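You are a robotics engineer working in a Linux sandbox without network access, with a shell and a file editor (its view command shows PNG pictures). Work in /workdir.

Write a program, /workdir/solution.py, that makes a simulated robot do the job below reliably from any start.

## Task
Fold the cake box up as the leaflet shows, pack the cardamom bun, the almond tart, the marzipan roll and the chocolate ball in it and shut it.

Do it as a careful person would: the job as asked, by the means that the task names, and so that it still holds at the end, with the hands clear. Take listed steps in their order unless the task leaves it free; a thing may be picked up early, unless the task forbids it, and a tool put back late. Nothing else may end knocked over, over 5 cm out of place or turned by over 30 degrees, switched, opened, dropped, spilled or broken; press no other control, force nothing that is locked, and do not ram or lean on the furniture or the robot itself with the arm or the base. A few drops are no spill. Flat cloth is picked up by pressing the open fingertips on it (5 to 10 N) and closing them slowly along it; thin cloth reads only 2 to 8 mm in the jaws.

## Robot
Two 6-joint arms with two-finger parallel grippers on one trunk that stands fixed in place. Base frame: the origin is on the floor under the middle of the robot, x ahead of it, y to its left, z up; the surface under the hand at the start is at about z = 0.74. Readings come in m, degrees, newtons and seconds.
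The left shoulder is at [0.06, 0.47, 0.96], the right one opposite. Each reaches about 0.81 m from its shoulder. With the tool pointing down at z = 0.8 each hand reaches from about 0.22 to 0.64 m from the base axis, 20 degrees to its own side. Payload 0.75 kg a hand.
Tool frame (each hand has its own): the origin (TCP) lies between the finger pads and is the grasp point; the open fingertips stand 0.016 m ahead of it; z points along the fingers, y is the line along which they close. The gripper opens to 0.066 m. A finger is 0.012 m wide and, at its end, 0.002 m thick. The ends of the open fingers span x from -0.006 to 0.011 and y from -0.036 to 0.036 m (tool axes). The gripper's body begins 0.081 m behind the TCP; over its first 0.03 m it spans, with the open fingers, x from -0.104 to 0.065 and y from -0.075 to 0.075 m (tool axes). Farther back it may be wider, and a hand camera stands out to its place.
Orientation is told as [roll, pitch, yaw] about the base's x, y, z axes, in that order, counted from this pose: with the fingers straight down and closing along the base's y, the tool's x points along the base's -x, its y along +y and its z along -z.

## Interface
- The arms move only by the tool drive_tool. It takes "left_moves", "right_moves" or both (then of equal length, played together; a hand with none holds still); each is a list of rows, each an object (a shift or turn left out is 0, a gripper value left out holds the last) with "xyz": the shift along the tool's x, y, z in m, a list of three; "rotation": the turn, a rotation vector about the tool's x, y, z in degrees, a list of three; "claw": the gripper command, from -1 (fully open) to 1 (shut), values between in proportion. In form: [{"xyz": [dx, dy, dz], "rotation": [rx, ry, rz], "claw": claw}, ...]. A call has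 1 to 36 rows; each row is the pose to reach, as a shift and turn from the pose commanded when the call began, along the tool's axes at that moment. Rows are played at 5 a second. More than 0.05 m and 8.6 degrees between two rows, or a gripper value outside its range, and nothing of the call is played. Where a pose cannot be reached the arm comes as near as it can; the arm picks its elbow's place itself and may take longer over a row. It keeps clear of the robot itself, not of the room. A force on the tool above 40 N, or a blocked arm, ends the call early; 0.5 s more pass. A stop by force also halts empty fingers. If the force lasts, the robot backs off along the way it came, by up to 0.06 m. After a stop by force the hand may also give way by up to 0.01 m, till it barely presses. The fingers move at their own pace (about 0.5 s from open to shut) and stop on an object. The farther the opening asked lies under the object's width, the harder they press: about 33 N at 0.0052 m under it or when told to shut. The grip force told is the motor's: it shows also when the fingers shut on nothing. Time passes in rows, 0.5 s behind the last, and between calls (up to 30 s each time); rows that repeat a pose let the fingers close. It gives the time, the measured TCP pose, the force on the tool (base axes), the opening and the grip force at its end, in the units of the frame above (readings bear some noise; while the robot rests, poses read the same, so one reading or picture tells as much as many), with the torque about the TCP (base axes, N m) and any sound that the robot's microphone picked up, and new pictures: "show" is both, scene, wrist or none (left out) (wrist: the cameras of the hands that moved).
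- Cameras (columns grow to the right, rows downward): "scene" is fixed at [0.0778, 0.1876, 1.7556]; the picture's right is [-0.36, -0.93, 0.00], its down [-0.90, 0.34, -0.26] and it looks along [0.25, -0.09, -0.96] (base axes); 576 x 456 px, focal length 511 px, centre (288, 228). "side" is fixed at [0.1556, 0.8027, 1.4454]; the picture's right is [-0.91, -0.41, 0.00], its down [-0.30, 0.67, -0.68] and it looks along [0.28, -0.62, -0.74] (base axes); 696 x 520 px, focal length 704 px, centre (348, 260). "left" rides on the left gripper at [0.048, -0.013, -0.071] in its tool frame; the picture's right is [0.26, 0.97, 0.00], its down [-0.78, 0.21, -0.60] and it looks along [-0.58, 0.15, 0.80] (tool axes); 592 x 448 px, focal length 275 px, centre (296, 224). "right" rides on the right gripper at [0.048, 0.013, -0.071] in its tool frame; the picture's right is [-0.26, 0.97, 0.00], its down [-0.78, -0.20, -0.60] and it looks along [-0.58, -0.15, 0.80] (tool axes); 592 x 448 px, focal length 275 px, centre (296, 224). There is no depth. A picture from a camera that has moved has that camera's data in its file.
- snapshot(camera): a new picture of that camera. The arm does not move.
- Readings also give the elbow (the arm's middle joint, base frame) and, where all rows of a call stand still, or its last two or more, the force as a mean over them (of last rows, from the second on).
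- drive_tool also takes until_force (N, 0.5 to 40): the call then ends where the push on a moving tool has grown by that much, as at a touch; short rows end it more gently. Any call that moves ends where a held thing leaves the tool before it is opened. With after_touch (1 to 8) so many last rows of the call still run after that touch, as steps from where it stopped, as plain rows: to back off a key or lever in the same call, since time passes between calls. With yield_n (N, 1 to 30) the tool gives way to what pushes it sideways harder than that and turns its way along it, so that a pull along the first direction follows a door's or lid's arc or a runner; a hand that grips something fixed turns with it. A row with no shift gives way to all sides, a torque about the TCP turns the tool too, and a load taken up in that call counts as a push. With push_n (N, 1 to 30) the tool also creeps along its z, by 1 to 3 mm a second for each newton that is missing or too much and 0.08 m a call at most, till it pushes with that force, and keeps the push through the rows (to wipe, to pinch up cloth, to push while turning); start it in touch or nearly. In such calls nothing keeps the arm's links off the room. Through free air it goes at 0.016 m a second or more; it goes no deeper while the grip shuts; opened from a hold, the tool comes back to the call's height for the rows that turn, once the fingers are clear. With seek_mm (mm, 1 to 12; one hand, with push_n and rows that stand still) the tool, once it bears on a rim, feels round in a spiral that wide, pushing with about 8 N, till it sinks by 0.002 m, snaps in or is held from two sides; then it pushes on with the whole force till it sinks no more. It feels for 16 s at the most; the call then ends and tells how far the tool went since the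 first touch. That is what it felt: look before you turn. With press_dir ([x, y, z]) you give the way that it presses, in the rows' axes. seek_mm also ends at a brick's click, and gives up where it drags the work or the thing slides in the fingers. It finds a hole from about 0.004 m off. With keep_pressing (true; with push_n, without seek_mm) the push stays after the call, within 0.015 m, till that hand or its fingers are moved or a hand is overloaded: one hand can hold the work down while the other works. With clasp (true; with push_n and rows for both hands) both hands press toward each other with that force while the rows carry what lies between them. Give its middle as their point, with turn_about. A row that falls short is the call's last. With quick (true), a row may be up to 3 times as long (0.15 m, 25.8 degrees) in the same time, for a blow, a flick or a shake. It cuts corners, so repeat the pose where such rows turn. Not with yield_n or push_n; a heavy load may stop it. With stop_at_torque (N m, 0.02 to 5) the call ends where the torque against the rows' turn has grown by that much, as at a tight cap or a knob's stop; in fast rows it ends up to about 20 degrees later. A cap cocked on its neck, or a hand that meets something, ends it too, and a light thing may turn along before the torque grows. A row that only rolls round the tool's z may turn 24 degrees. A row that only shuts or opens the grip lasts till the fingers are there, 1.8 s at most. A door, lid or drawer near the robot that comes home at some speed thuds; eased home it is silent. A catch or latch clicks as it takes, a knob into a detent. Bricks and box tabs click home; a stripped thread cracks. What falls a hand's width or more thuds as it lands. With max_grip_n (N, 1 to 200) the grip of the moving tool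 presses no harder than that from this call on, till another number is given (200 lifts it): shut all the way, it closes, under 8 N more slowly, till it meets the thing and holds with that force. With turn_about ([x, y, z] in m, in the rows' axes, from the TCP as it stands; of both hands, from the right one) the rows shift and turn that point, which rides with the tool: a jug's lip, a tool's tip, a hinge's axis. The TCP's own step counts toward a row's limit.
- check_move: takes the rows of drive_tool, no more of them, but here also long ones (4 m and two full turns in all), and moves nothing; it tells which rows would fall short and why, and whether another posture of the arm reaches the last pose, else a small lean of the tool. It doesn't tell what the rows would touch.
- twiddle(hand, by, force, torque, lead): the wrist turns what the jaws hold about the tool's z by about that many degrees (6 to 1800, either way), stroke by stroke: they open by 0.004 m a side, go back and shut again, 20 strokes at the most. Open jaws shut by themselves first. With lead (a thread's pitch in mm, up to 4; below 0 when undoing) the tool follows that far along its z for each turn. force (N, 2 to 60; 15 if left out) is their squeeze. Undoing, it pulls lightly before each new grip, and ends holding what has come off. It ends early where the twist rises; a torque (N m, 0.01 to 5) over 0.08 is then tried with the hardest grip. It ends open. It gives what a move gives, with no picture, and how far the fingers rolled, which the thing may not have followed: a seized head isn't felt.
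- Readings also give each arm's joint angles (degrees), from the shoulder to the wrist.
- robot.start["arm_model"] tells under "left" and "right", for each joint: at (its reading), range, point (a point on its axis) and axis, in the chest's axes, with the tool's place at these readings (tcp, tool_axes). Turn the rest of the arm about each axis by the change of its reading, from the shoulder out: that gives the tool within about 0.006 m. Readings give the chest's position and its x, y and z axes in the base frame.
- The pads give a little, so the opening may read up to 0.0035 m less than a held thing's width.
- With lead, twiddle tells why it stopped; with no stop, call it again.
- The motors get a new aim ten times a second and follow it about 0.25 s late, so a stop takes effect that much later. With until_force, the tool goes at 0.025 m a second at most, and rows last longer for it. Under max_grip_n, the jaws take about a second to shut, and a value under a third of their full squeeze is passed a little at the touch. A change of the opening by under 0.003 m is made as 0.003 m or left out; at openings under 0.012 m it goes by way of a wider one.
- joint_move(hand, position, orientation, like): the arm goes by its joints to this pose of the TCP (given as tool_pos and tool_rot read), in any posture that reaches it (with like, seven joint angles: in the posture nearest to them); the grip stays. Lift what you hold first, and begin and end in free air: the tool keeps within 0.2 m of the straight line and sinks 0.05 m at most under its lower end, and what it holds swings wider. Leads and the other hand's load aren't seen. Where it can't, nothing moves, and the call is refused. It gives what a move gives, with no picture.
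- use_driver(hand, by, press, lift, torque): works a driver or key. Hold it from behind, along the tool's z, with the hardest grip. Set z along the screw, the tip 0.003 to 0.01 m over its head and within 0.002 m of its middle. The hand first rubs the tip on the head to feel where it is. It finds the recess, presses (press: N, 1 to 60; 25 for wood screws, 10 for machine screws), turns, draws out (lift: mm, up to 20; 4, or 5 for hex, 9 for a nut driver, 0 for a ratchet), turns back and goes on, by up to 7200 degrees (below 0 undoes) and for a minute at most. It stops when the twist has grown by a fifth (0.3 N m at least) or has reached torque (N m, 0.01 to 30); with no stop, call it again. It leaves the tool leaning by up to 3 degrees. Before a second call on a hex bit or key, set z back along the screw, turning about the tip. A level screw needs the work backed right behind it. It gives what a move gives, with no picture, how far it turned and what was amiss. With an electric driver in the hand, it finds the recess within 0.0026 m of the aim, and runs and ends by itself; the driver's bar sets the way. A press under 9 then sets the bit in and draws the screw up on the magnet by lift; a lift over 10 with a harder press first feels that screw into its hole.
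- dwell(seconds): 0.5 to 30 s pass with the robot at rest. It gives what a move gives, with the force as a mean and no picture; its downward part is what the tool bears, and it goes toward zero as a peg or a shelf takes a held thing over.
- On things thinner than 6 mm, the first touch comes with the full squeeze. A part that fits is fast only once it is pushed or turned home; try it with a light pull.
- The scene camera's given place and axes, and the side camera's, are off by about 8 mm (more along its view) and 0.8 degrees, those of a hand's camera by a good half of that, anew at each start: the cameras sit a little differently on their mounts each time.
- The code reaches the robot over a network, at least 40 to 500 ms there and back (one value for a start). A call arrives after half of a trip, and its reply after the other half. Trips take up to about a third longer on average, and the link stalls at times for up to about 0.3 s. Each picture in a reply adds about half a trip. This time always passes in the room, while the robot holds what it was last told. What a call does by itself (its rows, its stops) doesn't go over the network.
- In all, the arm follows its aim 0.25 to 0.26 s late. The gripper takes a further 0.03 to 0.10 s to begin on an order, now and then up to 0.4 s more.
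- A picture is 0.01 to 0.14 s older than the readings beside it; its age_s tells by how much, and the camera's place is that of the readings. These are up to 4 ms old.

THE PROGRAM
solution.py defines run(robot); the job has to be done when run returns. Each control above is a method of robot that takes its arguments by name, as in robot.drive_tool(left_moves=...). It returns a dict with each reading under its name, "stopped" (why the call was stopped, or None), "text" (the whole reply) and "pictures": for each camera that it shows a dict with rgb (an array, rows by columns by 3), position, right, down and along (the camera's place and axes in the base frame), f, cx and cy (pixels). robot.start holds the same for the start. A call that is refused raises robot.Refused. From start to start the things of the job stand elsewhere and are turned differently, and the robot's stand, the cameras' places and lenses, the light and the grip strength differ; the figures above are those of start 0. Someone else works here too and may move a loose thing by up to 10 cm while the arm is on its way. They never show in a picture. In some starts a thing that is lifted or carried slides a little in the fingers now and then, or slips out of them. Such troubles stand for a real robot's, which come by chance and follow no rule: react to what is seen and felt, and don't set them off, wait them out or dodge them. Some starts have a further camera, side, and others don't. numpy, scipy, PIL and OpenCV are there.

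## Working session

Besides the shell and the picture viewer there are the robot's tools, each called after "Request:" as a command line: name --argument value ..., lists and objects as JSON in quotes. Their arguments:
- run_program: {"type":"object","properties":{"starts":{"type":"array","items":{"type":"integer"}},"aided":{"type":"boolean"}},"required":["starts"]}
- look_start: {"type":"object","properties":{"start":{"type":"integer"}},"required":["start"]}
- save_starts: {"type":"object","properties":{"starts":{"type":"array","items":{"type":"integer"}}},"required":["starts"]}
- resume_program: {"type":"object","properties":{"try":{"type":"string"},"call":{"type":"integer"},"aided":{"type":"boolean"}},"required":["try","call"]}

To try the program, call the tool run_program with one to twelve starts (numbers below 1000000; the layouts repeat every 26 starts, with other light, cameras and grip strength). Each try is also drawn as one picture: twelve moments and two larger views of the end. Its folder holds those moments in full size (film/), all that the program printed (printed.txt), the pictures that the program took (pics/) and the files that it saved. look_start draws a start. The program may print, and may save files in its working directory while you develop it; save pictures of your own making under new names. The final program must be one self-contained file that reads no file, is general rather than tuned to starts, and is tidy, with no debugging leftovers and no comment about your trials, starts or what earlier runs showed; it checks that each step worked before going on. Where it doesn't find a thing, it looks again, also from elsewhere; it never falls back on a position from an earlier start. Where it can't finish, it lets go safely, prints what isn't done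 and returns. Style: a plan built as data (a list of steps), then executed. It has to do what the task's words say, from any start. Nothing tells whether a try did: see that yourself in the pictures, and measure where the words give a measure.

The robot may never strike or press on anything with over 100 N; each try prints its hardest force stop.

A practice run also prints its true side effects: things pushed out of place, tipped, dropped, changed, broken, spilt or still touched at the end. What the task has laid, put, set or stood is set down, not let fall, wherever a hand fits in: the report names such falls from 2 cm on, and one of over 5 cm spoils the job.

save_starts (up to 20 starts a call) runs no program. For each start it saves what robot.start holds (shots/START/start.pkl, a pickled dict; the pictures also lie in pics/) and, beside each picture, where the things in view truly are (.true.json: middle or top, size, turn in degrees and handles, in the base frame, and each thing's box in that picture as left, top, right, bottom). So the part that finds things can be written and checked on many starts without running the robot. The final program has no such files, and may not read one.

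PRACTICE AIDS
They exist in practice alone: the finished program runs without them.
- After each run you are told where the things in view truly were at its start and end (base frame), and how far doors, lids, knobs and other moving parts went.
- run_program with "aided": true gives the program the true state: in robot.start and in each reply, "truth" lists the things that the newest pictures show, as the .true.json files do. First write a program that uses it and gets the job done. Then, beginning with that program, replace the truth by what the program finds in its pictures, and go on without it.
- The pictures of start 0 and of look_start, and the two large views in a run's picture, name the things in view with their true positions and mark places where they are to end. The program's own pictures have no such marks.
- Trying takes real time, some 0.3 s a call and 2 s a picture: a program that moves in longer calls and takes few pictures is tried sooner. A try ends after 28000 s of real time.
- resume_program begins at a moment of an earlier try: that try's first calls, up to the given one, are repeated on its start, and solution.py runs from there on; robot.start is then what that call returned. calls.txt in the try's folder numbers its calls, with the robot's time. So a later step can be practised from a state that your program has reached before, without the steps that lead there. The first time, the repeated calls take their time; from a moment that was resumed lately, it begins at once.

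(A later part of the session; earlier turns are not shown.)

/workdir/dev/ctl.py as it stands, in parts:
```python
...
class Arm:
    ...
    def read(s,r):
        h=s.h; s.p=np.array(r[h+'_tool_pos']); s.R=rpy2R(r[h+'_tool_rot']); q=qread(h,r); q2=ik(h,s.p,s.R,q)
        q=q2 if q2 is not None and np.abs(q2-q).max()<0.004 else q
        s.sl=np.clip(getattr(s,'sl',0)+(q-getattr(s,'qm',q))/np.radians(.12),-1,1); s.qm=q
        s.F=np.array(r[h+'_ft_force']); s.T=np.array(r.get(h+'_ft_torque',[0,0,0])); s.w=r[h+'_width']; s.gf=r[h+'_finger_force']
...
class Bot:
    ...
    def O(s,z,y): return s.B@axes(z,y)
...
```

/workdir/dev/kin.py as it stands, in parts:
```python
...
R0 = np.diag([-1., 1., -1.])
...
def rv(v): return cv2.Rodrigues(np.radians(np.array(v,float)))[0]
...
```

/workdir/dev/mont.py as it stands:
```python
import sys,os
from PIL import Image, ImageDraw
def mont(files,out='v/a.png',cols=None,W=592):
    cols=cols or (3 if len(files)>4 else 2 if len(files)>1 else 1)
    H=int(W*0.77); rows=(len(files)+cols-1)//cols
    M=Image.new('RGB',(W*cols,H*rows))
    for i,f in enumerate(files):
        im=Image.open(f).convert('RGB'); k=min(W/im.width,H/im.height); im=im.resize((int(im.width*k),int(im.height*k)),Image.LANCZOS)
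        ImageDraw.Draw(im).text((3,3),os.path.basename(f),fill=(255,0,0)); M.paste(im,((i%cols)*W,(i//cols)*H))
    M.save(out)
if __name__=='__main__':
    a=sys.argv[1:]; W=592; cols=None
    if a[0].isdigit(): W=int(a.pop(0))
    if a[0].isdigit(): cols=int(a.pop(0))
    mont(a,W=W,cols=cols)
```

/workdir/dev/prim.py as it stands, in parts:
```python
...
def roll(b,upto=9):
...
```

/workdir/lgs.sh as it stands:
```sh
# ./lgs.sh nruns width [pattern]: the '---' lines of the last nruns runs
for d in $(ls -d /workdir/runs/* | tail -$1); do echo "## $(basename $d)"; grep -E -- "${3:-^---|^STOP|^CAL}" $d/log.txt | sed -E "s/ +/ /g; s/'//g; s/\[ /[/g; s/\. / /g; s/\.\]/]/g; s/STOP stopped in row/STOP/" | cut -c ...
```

Request:
resume_program --try "065_start45" --call 1354 --aided true

```text
start 45: the program ran to its end; ended at 1358 s after 120 calls; force stops 0; side effects: cake box lid is still touched; picture: runs/070_start45/film.png
truly, at the start (base frame, m): cake box middle [0.314, 0.13, 0.741], turned -5.0 degrees; cardamom bun middle [0.374, -0.297, 0.757], turned 47.0 degrees; cake box inside top [0.314, 0.132, 0.743], turned -5.0 degrees; almond tart middle [0.364, -0.173, 0.757], turned 131.0 degrees; marzipan roll middle [0.304, -0.236, 0.756], turned 142.0 degrees; chocolate ball middle [0.433, -0.238, 0.759], turned 47.0 degrees; cake box front wall middle [0.305, 0.027, 0.741], turned to -0.0 degrees (shut 90.0, open 0.0); cake box wall top middle [0.303, -0.002, 0.741], turned to -0.0 degrees (shut 90.0, open 0.0); cake box right front ear middle [0.423, 0.018, 0.741], turned to -0.0 degrees (shut 90.0, open 0.0); cake box inner wall middle [0.3, -0.032, 0.741], turned to -0.0 degrees (shut 90.0, open 0.0); cake box right side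 middle [0.432, 0.12, 0.741], turned to -0.0 degrees (shut 90.0, open 0.0); cake box left front ear middle [0.188, 0.038, 0.741], turned to -0.0 degrees (shut 90.0, open 0.0); cake box left side middle [0.196, 0.14, 0.741], turned to -0.0 degrees (shut 90.0, open 0.0); cake box back wall middle [0.323, 0.233, 0.741], turned to -0.0 degrees (shut 90.0, open 0.0); cake tray middle [0.367, -0.236, 0.745], turned 47.0 degrees; cake box right back ear middle [0.44, 0.223, 0.741], turned to 0.0 degrees (shut 90.0, open 0.0)
truly, at the end (base frame, m): cake box middle [0.34, 0.093, 0.742], turned -4.0 degrees; cardamom bun middle [0.374, -0.297, 0.757], turned 47.0 degrees; cake box inside top [0.34, 0.095, 0.744], turned -4.0 degrees; almond tart middle [0.364, -0.173, 0.757], turned 131.0 degrees; marzipan roll middle [0.304, -0.236, 0.756], turned 142.0 degrees; chocolate ball middle [0.433, -0.238, 0.759], turned 47.0 degrees; cake box lid middle [0.343, 0.163, 0.851], turned to 58.3 degrees (shut 90.0, open 0.0); cake box lid flap middle [0.34, 0.11, 0.904], turned to 90.9 degrees (shut 90.0, open 0.0); cake box wall top middle [0.335, 0.02, 0.796], turned to 80.5 degrees (shut 90.0, open 0.0); cake box right lid wing middle [0.429, 0.138, 0.846], turned to 89.0 degrees (shut 90.0, open 0.0); cake box left lid wing middle [0.255, 0.149, 0.844], turned to 87.5 degrees (shut 90.0, open 0.0); cake box inner wall middle [0.335, 0.023, 0.77], turned to 98.6 degrees (shut 90.0, open 0.0); cake box front wall middle [0.335, 0.016, 0.769], turned to 89.5 degrees (shut 90.0, open 0.0); cake box back wall middle [0.345, 0.183, 0.765], turned to 59.5 degrees (shut 90.0, open 0.0); cake box right back ear middle [0.407, 0.163, 0.77], turned to 87.6 degrees (shut 90.0, open 0.0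); cake box left back ear middle [0.282, 0.171, 0.768], turned to 87.6 degrees (shut 90.0, open 0.0)
truly, parts that move: cake box front wall turns from 90 (shut) to 0 (open) degrees: -0 at the start, -0 to 90.5 on the way, 89.5 at the end; cake box wall top turns from 90 (shut) to 0 (open) degrees: -0 at the start, -0 to 80.5 on the way, 80.5 at the end; cake box right front ear turns from 90 (shut) to 0 (open) degrees: -0 at the start, -0 to 89.6 on the way, 89.6 at the end; cake box inner wall turns from 90 (shut) to 0 (open) degrees: -0 at the start, -0 to 98.7 on the way, 98.6 at the end; cake box right side turns from 90 (shut) to 0 (open) degrees: -0 at the start, -0 to 89.6 on the way, 89.6 at the end; cake box left front ear turns from 90 (shut) to 0 (open) degrees: -0 at the start, -0 to 89.6 on the way, 89.6 at the end; cake box left side turns from 90 (shut) to 0 (open) degrees: -0 at the start, -0 to 90 on the way, 89.6 at the end; cake box back wall turns from 90 (shut) to 0 (open) degrees: -0 at the start, -0.2 to 91.2 on the way, 59.5 at the end
```

```bash
cd /workdir; ./lgs.sh 1 200 '^---|^STOP|^TEXT'
```

```text
## 070_start45
--- 1384 lift 2/26 27 11 66 | 89 88 81 83 89 89 | 90 80 99 [2 231 136] [0 -5 -16] box [337 117] -5 1
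--- 1387 pull 2/26 62 8 42 | 89 88 87 88 89 89 | 90 80 99 [1 142 202] [-10 9 -9] box [337 117] -5 
--- 1391 hoisted 22 0 72 | 89 88 80 84 89 89 | 90 80 99 [-2 249 164] [-1 -0 -9] box [337 116] -5 
--- 1398 b65 0/20 63 9 72 | 89 88 87 88 89 89 | 90 80 99 [1 146 172] [0 3 -8] box [337 116] -5 
--- 1401 b91 0/20 90 17 72 | 89 87 90 90 89 89 | 90 80 99 [-1 38 181] [-8 6 2] box [337 116] -5 
--- 1405 backed 41 4 72 | 89 87 85 85 89 89 | 90 80 99 [-2 253 120] [-9 -5 2] box [337 116] -5 
--- 1424 b68 66/0 71 6 72 | 89 87 88 88 89 89 | 90 80 99 [-1 122 89] [10 3 -10] box [336 119] -5 1
--- 1424 r 71 6 72 | 89 87 88 88 89 89 | 90 80 99 [-2 -83 39] [-3 -6 4] box [336 119] -5 1
--- 1427 b91 66/0 90 22 72 | 89 87 90 90 89 89 | 90 80 99 [-4 61 81] [-7 6 8] box [337 126] -5 9
--- 1427 r 90 22 72 | 89 87 90 90 89 89 | 90 80 99 [-6 -87 41] [-3 -9 4] box [337 126] -5 9
--- 1430 wall 66/0 91 26 72 | 89 87 94 94 89 89 | 90 80 99 [-5 60 77] [-7 25 8] box [345 120] -5 7
--- 1430 r 91 26 72 | 89 87 94 94 89 89 | 90 80 99 [-12 -85 35] [1 -17 3] box [345 120] -5 7
--- 1433 clamp 66/0 91 26 72 | 89 87 107 107 89 89 | 90 80 99 [-5 57 83] [-2 36 -4] box [349 120] -6 9
--- 1433 r 91 26 72 | 89 87 107 107 89 89 | 90 80 99 [-18 -86 31] [3 -27 5] box [349 120] -6 9
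--- 1436 lam46 66/0 91 50 72 | 89 87 112 112 89 89 | 90 80 99 [-4 50 75] [1 39 -4] box [347 120] -6 8
--- 1439 lam37 66/0 91 63 72 | 89 87 112 112 89 89 | 90 80 99 [-3 47 69] [2 39 -5] box [345 119] -6 7
--- 1442 lam30 66/1 91 72 76 | 89 87 112 112 89 89 | 90 80 99 [-2 45 65] [5 39 -4] box [344 119] -6 6
--- 1445 relax 66/0 90 67 78 | 89 88 90 90 89 89 | 90 80 99 [-4 49 62] [-1 3 -6] box [340 114] -5 
--- 1451 flap 66/0 90 65 125 | 89 88 90 90 89 89 | 90 80 99 [-7 -54 85] [-6 -13 4] box [340 109] -5 
--- 1454 down 66/0 90 76 131 | 89 88 90 90 89 89 | 90 80 99 [-9 -55 60] [1 0 4] box [340 109] -5 
--- 1457 off 66/0 90 77 98 | 89 88 90 90 89 89 | 90 80 99 [-1 -80 110] [-2 -2 -8] box [339 109] -5 
--- 1460 lam9 66/0 90 90 91 | 89 88 90 90 89 89 | 90 80 99 [-4 49 50] [-6 8 5] box [338 108] -5 
--- 1463 top 66/0 90 90 91 | 89 88 90 90 89 89 | 90 80 99 [0 -39 73] [1 -1 4] box [338 108] -5 
--- 1466 press 66/0 90 93 90 | 89 88 90 90 90 90 | 90 80 99 [-2 -39 54] [-1 -3 14] box [338 107] -5 
--- 1472 gone 66/0 66 57 91 | 89 88 88 88 90 90 | 90 80 99 [-1 -47 129] [4 10 -6] box [339 106] -4 
--- 1474 end 60 58 91 | 89 88 88 88 90 90 | 90 80 99 [1 90 135] [2 -2 -4] box [340 93] -4 1
```

```bash
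cd /workdir
for s in 28 45 48; do echo "# $s"; grep -E '^--- ' runs/062_start$s/log.txt | sed -E "s/ +/ /g; s/'//g" | sed -E 's/ F .* ([-0-9.]+ =>)/ .. \1/' | cut -c1-110; done; python3 dev/mont.py 500 3 $(ls runs/070_start45/pics/*scene.png | tail -17 | sed -n '1p;3p;7p;9p;10p;17p')
```

```text
# 28
--- 81 rs 9 n14 a-2.5 2.0:-0.47 | -0.2/8 1.8 -0.5/7 -0.8/8 -1.1/7 -10.4/0 .. 4.1 => 4.1
--- 118 rs 8 n24 a-2.6 2.4:-0.39 | 0.4/6 2.0 0.1/7 -0.2/8 -0.5/7 -1.7/6 -2.0/6 -4.4/6 .. 40.7 => 17.8
--- 155 again D10 -0/7 | 60/5 58/5 57/5 55/6 54/6 52/6 .. 68.1 => 36.9
--- 184 again D18 -1/4 | 54/4 36/3 16/4 13/7 9/7 9/6 .. 135.9 => 79.0
--- 234 rlw 9 n14 a-2.3 2.0:-0.62 | -1.5/8 2.0 -1.8/7 -2.1/7 -2.4/8 -3.0/8 -8.7/0 .. 10.8 => 10.8
--- 271 again D6 0/7 | 51/6 51/5 50/7 49/4 48/6 47/8 .. 60.5 => 32.0
--- 300 again D19 4/7 | 60/5 55/3 51/4 33/1 9/6 3/8 .. 136.8 => 77.5
--- 335 lf 9 n18 a-2.5 2.6:-1.08 | 1.1/8 2.5 1.1/7 0.5/7 0.2/8 -0.4/8 -1.0/8 -1.6/7 .. 39.6 => 16.5
--- 368 again D10 0/5 | 53/7 52/5 51/4 50/0 49/0 46/0 .. 71.7 => 39.0
--- 405 again D22 -2/6 | 51/5 37/2 20/4 16/3 18/0 15/0 .. 150.1 => 95.1
--- 447 ls 9 n24 a-3.0 2.3:-0.62 | -1.4/8 2.0 -1.7/7 -2.0/7 -2.3/7 -12.2/0 .. 3.7 => 3.7
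--- 482 ls 8 n23 a-3.0 2.3:-0.77 | -1.7/7 1.9 -2.0/7 -2.3/7 -2.9/8 -3.2/7 -3.8/7 -4.1/6 .. 39.5 => 16.3
--- 513 again D10 -1/7 | 59/4 58/7 58/5 54/1 53/0 52/0 .. 21.5 => 21.5
--- 548 again D11 -4/8 | 56/6 55/7 54/4 53/6 51/6 50/7 .. 71.4 => 39.0
--- 581 again D19 -3/5 | 55/4 46/3 28/0 17/4 18/0 14/0 .. 131.4 => 73.8
--- 618 llw 9 n23 a-2.6 2.1:-0.42 | -3.0/7 2.2 -3.3/7 -3.6/8 -3.9/8 -4.2/7 -4.5/8 -4.8/8 .. 38.5 => 15.8
--- 649 again D9 -3/4 | 50/6 50/4 49/6 47/7 46/0 46/0 .. 57.6 => 30.5
--- 682 again D18 -5/5 | 52/6 50/5 46/4 25/2 3/5 3/5 .. 134.8 => 76.1
--- 724 iw 9 n15 a-1.8 2.2:-0.59 | 3.8/8 1.6 3.5/7 3.2/7 2.6/7 2.0/7 -8.8/0 .. 3.0 => 3.0
--- 759 iw 8 n16 a-2.4 1.9:-0.69 | 0.2/7 1.7 -0.1/6 -0.4/7 -0.7/6 -1.0/7 -1.9/6 -2.5/7 .. 48.8 => 15.0
--- 809 fold 153 D42 w20 21.0/9 z3.0 t39.7 F28 .. 149.6 => 88.3 -18.1 [398. 219.]
--- 844 fold 153 D42 w20 21.0/3 z3.7 t40.1 F22 .. 145.7 => 86.6 -11.9 [389. 218.]
--- 871 left back ear 0 -18 97 80 | 124 76 8/3 .. 26 => 70.6 76.5 [369. 194.] -5
--- 909 left front ear 1 -18 100 82 | 150 75 6/0 .. 21 => 85.6 74.5 [381. 218.] 6
--- 943 right back ear 0 -12 95 75 | 144 73 4/0 .. 13 => 82.6 72.0 [366. 221.] 2
--- 966 right front ear 1 -12 96 77 | 146 73 4/0 .. 19 => 83.6 72.6 [378. 228.] -3
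--- 989 done
# 45
--- 69 rs 9 n17 a-2.0 1.9:-1.08 | 0.6/7 2.0 0.2/7 -0.2/7 -8.3/0 .. 0.2 => 0.2
--- 96 rs 8 n15 a-2.2 2.0:-0.73 | 0.2/6 1.9 -0.2/7 -0.2/6 -1.3/7 -8.7/0 .. 3.5 => 3.5
--- 135 rs 11 n20 a-2.4 2.1:-0.50 | 0.6/9 1.9 0.2/10 -0.2/10 -0.5/10 -5.7/7 -7.2/4 -7.2/4 .. 35.3 => 9.8
--- 174 again D6 0/6 | 58/5 58/7 57/5 56/6 55/4 52/6 .. 54.8 => 27.2
--- 203 again D13 -0/6 | 59/7 56/6 53/4 50/5 32/0 7/6 .. 135.6 => 73.7
--- 247 rlw 9 n21 a-2.6 2.0:-0.60 | -1.3/7 2.1 -1.3/7 -1.6/7 -2.0/7 -2.4/7 -11.2/0 .. 8.1 => 8.1
--- 280 again D5 1/7 | 51/6 51/4 50/7 49/5 48/7 47/5 .. 56.6 => 28.0
--- 309 again D17 -1/6 | 54/4 51/5 47/6 45/7 42/5 39/6 .. 88.6 => 48.0
--- 340 again D22 -4/4 | 38/5 27/5 23/5 15/5 13/4 10/4 .. 155.7 => 89.5
--- 382 lf 9 n22 a-2.4 2.0:-0.35 | 0.3/7 2.2 -0.1/7 -0.5/8 -9.3/0 .. 0.1 => 0.1
--- 435 lf 8 n20 a-3.8 2.8:-1.19 | 0.3/7 2.9 -1.2/6 -1.6/7 -1.9/7 -2.3/7 -2.7/7 -1.9/0 .. 10.6 => 10.6
--- 470 again D6 -8/4 | 42/7 42/6 42/7 42/6 42/6 42/6 .. 47.6 => 21.3
--- 503 again D13 1/7 | 54/4 53/5 51/4 49/4 49/0 45/0 .. 68.3 => 36.0
--- 534 again D22 -2/3 | 51/4 40/1 22/5 21/3 20/0 17/0 .. 134.3 => 72.9
--- 582 ls 9 n23 a-3.3 2.8:-0.83 | -1.3/8 2.5 -1.3/7 -1.6/7 -2.0/7 -2.4/8 -10.1/0 .. 7.6 => 7.6
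--- 621 again D5 0/4 | 57/7 57/6 56/5 56/7 55/4 54/8 .. 54.2 => 26.6
--- 656 again D13 -2/6 | 58/4 56/7 54/4 55/0 51/0 51/0 .. 61.4 => 32.0
--- 696 again D15 -0/5 | 59/5 56/6 42/1 18/0 13/3 13/0 .. 122.5 => 66.5
--- 733 llw 9 n22 a-3.2 2.7:-0.35 | -1.3/7 2.2 -1.6/7 -1.6/7 -2.0/8 -3.1/6 -6.8/0 .. 7.8 => 7.8
--- 777 again D5 -0/4 | 50/4 49/6 48/6 48/3 46/0 42/0 .. 19.6 => 19.6
--- 812 again D12 -1/5 | 53/8 52/5 51/6 51/0 48/0 47/0 .. 59.9 => 30.4
--- 847 again D18 -0/5 | 56/5 53/7 50/0 51/0 46/0 45/0 .. 84.2 => 42.0
--- 884 again D22 -4/4 | 41/4 27/1 20/4 19/2 18/0 14/0 .. 133.0 => 74.1
--- 923 iw 9 n12 a-1.9 2.1:-1.37 | 2.9/7 1.8 2.9/7 2.1/7 1.7/8 0.6/8 -0.8/7 -1.6/8 .. 45.4 => 11.3
--- 969 fold 153 D38 w18 19.2/4 z3.4 t40.3 F25 .. 145.0 => 85.2 -8.2 [400. 220.]
--- 1004 fold 156 D42 w18 20.0/7 z3.1 t39.8 F23 .. 154.8 => 91.0 -30.7 [406. 220.]
--- 1041 fold 153 D42 w20 21.5/6 z4.3 t41.0 F20 .. 145.4 => 86.0 -8.8 [400. 222.]
--- 1072 left back ear 0 -31 95 81 | 147 75 4/0 .. 27 => 83.5 78.7 [389. 218.] -4
--- 1097 left front ear 1 -24 101 81 | 153 73 5/0 .. 25 => 86.9 73.7 [382. 219.] -3
--- 1133 right back ear 0 -9 94 74 | 142 71 6/0 .. 12 => 80.3 71.1 [370. 218.] 2
--- 1158 right front ear 1 -9 96 75 | 147 72 4/0 .. 19 => 83.0 71.1 [381. 224.] -1
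--- 1181 done
# 48
--- 75 rs 9 n19 a-1.7 2.1:-0.63 | 1.1/6 2.0 0.7/5 0.4/8 -10.1/0 .. 0.1 => 0.1
--- 98 rs 8 n17 a-1.9 1.9:-0.91 | 0.4/8 1.5 -0.5/6 -2.1/6 -9.2/0 .. 0.0 => 0.1
--- 125 rs 11 n18 a-1.9 2.0:-0.68 | 0.1/9 1.9 -0.2/10 -0.2/9 -8.5/0 .. 0.0 => 0.0
--- 160 rs 9 n18 a-2.2 2.4:0.55 | 1.4/6 2.2 1.1/10 0.1/7 -0.2/10 -8.9/0 .. 4.4 => 4.4
--- 207 rs 8 n19 a-2.8 2.7:-0.89 | 0.1/9 2.1 -0.2/7 -0.9/6 -2.5/5 -3.4/8 -3.7/8 -4.1/6 .. 39.8 => 14.8
--- 253 again D9 1/7 | 60/4 59/4 58/6 57/6 55/3 54/5 .. 65.6 => 26.0
--- 312 again D13 -3/3 | 50/4 29/3 12/4 8/4 3/13 3/12 .. 130.5 => 103.7
--- 373 rlw 9 n16 a-1.9 2.0:-1.37 | -0.2/8 1.8 -0.5/8 -0.8/6 -1.1/5 -1.8/8 -2.1/6 -3.1/9 .. 38.4 => 15.0
--- 412 again D9 4/6 | 57/12 55/6 54/4 52/6 50/3 48/6 .. 74.4 => 38.8
--- 443 again D22 -5/4 | 40/2 26/5 22/5 15/6 12/5 10/5 .. 153.6 => 88.3
--- 488 lf 9 n31 a-2.9 2.5:-1.01 | 2.9/5 2.6 -1.6/10 -1.9/9 -2.3/8 -2.3/7 -2.9/6 -6.4/0 .. 10.0 => 10.0
--- 521 again D6 -1/7 | 50/6 49/4 52/0 45/0 47/0 42/0 .. 10.8 => 10.8
--- 552 again D6 1/7 | 52/6 51/4 50/5 57/0 47/0 49/0 .. 16.5 => 16.5
--- 585 again D10 1/6 | 53/4 52/5 53/0 51/0 46/0 47/0 .. 17.6 => 17.6
--- 624 again D11 0/7 | 53/3 52/4 53/0 49/0 44/0 45/0 .. 18.3 => 18.3
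--- 657 again D11 0/6 | 53/4 52/4 58/0 48/0 50/0 44/0 .. 18.8 => 18.8
--- 692 again D11 1/7 | 55/4 53/6 52/5 56/0 51/0 45/0 .. 22.8 => 22.8
--- 729 again D14 -1/7 | 54/4 52/4 53/0 52/0 49/0 43/0 .. 23.6 => 23.6
--- 766 again D14 -2/4 | 52/7 51/4 49/6 48/0 46/0 41/0 .. 27.2 => 27.2
--- 804 ls 9 n24 a-3.0 2.4:-0.46 | -2.1/9 1.6 -2.5/8 -11.1/0 .. 0.0 => 0.0
--- 829 ls 8 n24 a-3.2 2.0:-0.50 | -1.2/8 1.8 -7.6/2 .. 0.6 => 0.6
--- 875 ls 11 n23 a-3.4 2.1:-0.59 | -4.4/10 1.7 -4.7/9 -5.0/9 -5.3/9 -5.7/9 -11.1/0 .. 6.4 => 6.4
--- 914 ls 9 n23 a-3.5 2.1:-0.42 | -5.0/9 2.0 -5.0/8 -5.3/7 -5.7/7 -6.0/10 -7.3/9 -7.6/9 .. 39.8 => 15.3
--- 949 again D9 -3/6 | 57/4 56/6 55/4 54/4 53/4 52/5 .. 59.1 => 29.5
--- 988 again D14 -6/7 | 54/4 52/10 50/4 47/6 21/1 2/27 .. 130.0 => 70.1
--- 1034 llw 9 n30 a-3.0 2.0:-0.93 | -1.5/9 1.2 -1.8/8 -9.5/0 .. 0.5 => 0.7
--- 1075 llw 8 n32 a-3.3 2.1:-0.94 | -2.4/9 1.7 -2.7/7 -3.1/6 -3.4/6 -3.7/10 -4.0/8 -4.7/6 .. 38.8 => 14.3
--- 1108 again D9 -2/8 | 50/6 50/5 49/3 48/0 48/0 47/0 .. 24.0 => 24.0
--- 1143 again D14 -2/10 | 53/3 57/4 58/0 53/0 53/0 53/0 .. 23.9 => 23.9
--- 1180 again D14 -8/6 | 47/7 52/7 52/7 49/0 48/0 48/0 .. 24.5 => 24.5
--- 1221 again D15 -3/8 | 52/4 51/6 49/4 47/5 44/5 42/5 .. 130.6 => 65.6
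--- 1270 iw 9 n13 a-4.3 3.0:-0.50 | 3.3/8 2.4 3.0/7 2.6/5 2.3/8 1.7/7 0.1/6 -1.2/7 .. 45.7 => 10.8
--- 1320 fold 153 D41 w19 18.2/6 z1.4 t40.4 F24 .. 143.8 => 84.9 -6.1 [403. 217.]
--- 1357 fold 156 D42 w18 19.2/6 z1.6 t40.1 F26 .. 148.9 => 88.2 -17.8 [411. 217.]
--- 1402 fold 153 D42 w20 20.8/6 z3.5 t40.2 F25 .. 148.5 => 87.3 -16.2 [402. 216.]
--- 1435 left back ear 0 -18 92 81 | 146 74 5/0 .. 20 => 82.8 72.8 [390. 212.] -2
--- 1462 left front ear 1 -14 103 80 | 128 77 7/0 .. 19 => 72.7 76.6 [373. 245.] 3
--- 1502 right back ear 0 -16 95 75 | 143 72 6/0 .. 15 => 81.0 71.5 [365. 223.] 1
--- 1531 right front ear 1 -13 96 76 | 141 74 6/0 .. 18 => 79.9 72.7 [372. 225.] 0
--- 1554 done
```

View /workdir/v/a.png

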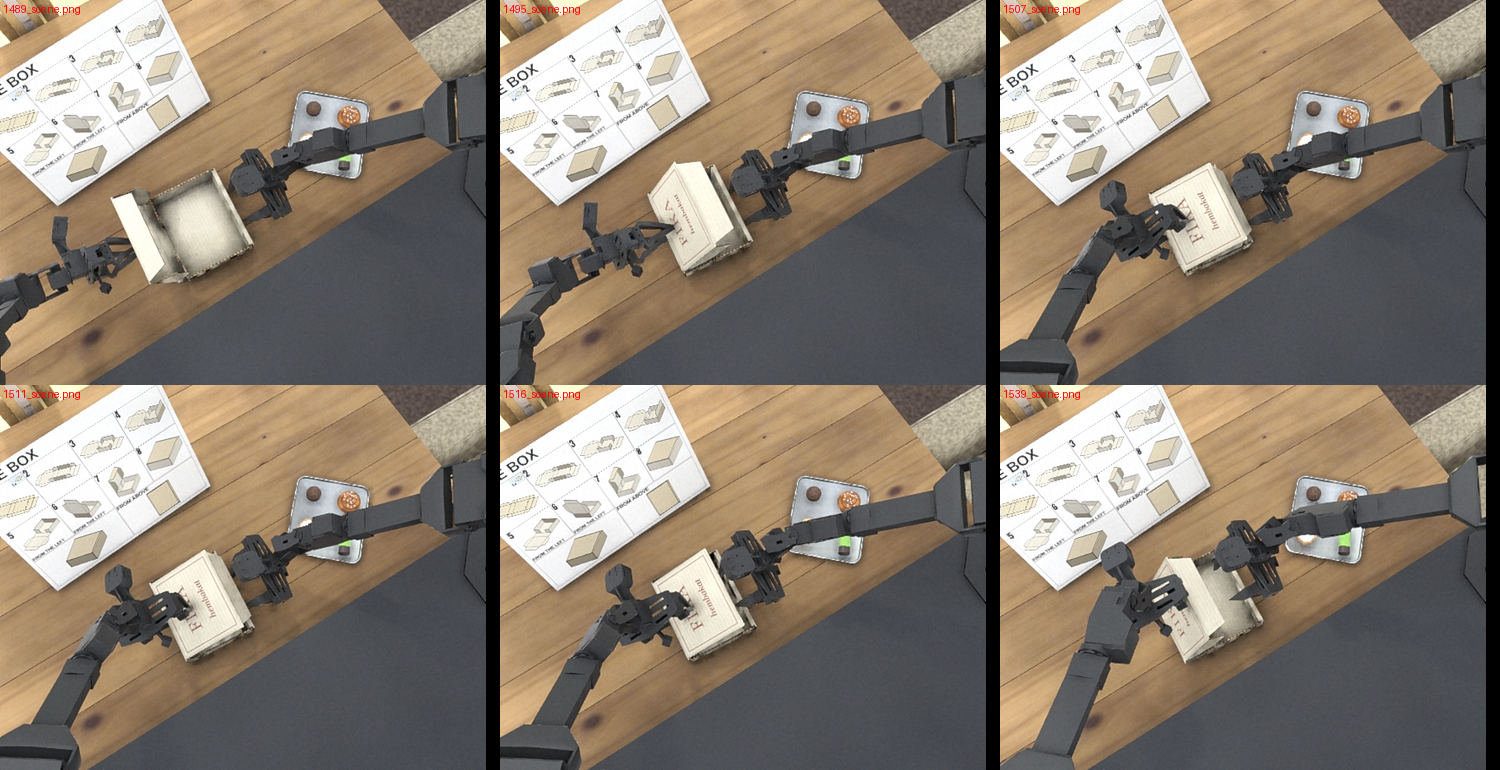

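```bash
cd /workdir; cat > dev/a13.py <<'E'
exec(open('dev/kin.py').read())
from scipy.optimize import differential_evolution
def lean(az,a,spin): return rv(a*np.array([np.sin(np.radians(az)),-np.cos(np.radians(az)),0]))@rv([0,0,spin-90])@R0
C=[(54,54,26),(63,45,26),(68,26,23),(35,35,30)]
th=np.linspace(0,2*np.pi,28,endpoint=False)
def outline(k,x,y,s):
    l,w,_=C[k]; n=2 if k!=2 else 6; u=np.sign(np.cos(th))*abs(np.cos(th))**(2/n)*l/2; v=np.sign(np.sin(th))*abs(np.sin(th))**(2/n)*w/2
    z=(v+1j*u)*np.exp(1j*np.radians(s)); return np.c_[x+z.real,y+z.imag]
def sd(P,O):
    e=np.roll(O,-1,0)-O; n=np.c_[e[:,1],-e[:,0]]; n/=np.linalg.norm(n,axis=1)[:,None]; n*=np.sign(((O-O.mean(0))*n).sum(1))[:,None]
    return ((P[:,None]-O)*n).sum(2).max(1).min()
def fingers(k,x,y,s,lam):
    w=C[k][1]+7; P=[]
    for d in np.arange(0,75,7.):
        for sg in (1,-1):
            for a in (-4.9-.35*d,0,4.9+.21*d):
                for b in (w/2+.1*d,w/2+2.1+.42*d): P.append((a,sg*b,-d))
    return np.array(P)@lean(s-90,lam,s).T+[x,y,8]
def score(v,lam,show=False):
    v=v.reshape(4,3); O=[outline(k,*v[k]) for k in range(4)]; c=[]
    for k in range(4):
        F=fingers(k,*v[k],lam); lo=F[F[:,2]<57]
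        c+=[90-abs(lo[:,0]).max(),lo[:,1].min()+68.5,71-lo[:,1].max(),84-abs(O[k][:,0]).max(),64-abs(O[k][:,1]).max()]
        for j in range(k): c+=[sd(O[k],O[j]),sd(F[F[:,2]<C[j][2]+3][:,:2],O[j])]
    if show: print(np.round(c))
    return -min(c)-.01*np.minimum(c,12).sum()
for lam in (20,):
  for seed in range(3):
    r=differential_evolution(score,[(-60,60),(-45,45),(135,205)]*4,args=(lam,),seed=seed,maxiter=120,popsize=8,polish=False,tol=1e-4)
    print(lam,round(r.fun,1),np.round(r.x).reshape(4,3).tolist(),flush=True)
score(r.x,lam,True)
E
timeout 500 python3 dev/a13.py
```

```text
20 -5.3 [[33.0, 35.0, 160.0], [-32.0, 26.0, 176.0], [40.0, -28.0, 183.0], [-19.0, -28.0, 179.0]]
20 -4.8 [[-14.0, -24.0, 174.0], [29.0, 31.0, 136.0], [47.0, -28.0, 176.0], [-34.0, 43.0, 201.0]]
20 -8.6 [[22.0, 32.0, 151.0], [-22.0, -15.0, 174.0], [50.0, -14.0, 155.0], [-46.0, 38.0, 205.0]]
[22. 43. 12. 35.  5. 12. 13. 77. 39. 17. 10. 21.  6.  5. 66. 11. 16.  5.  5. 30. 18.  5. 55. 13. 20.  9. 24.  6. 12. 17. 78. 63.]
```

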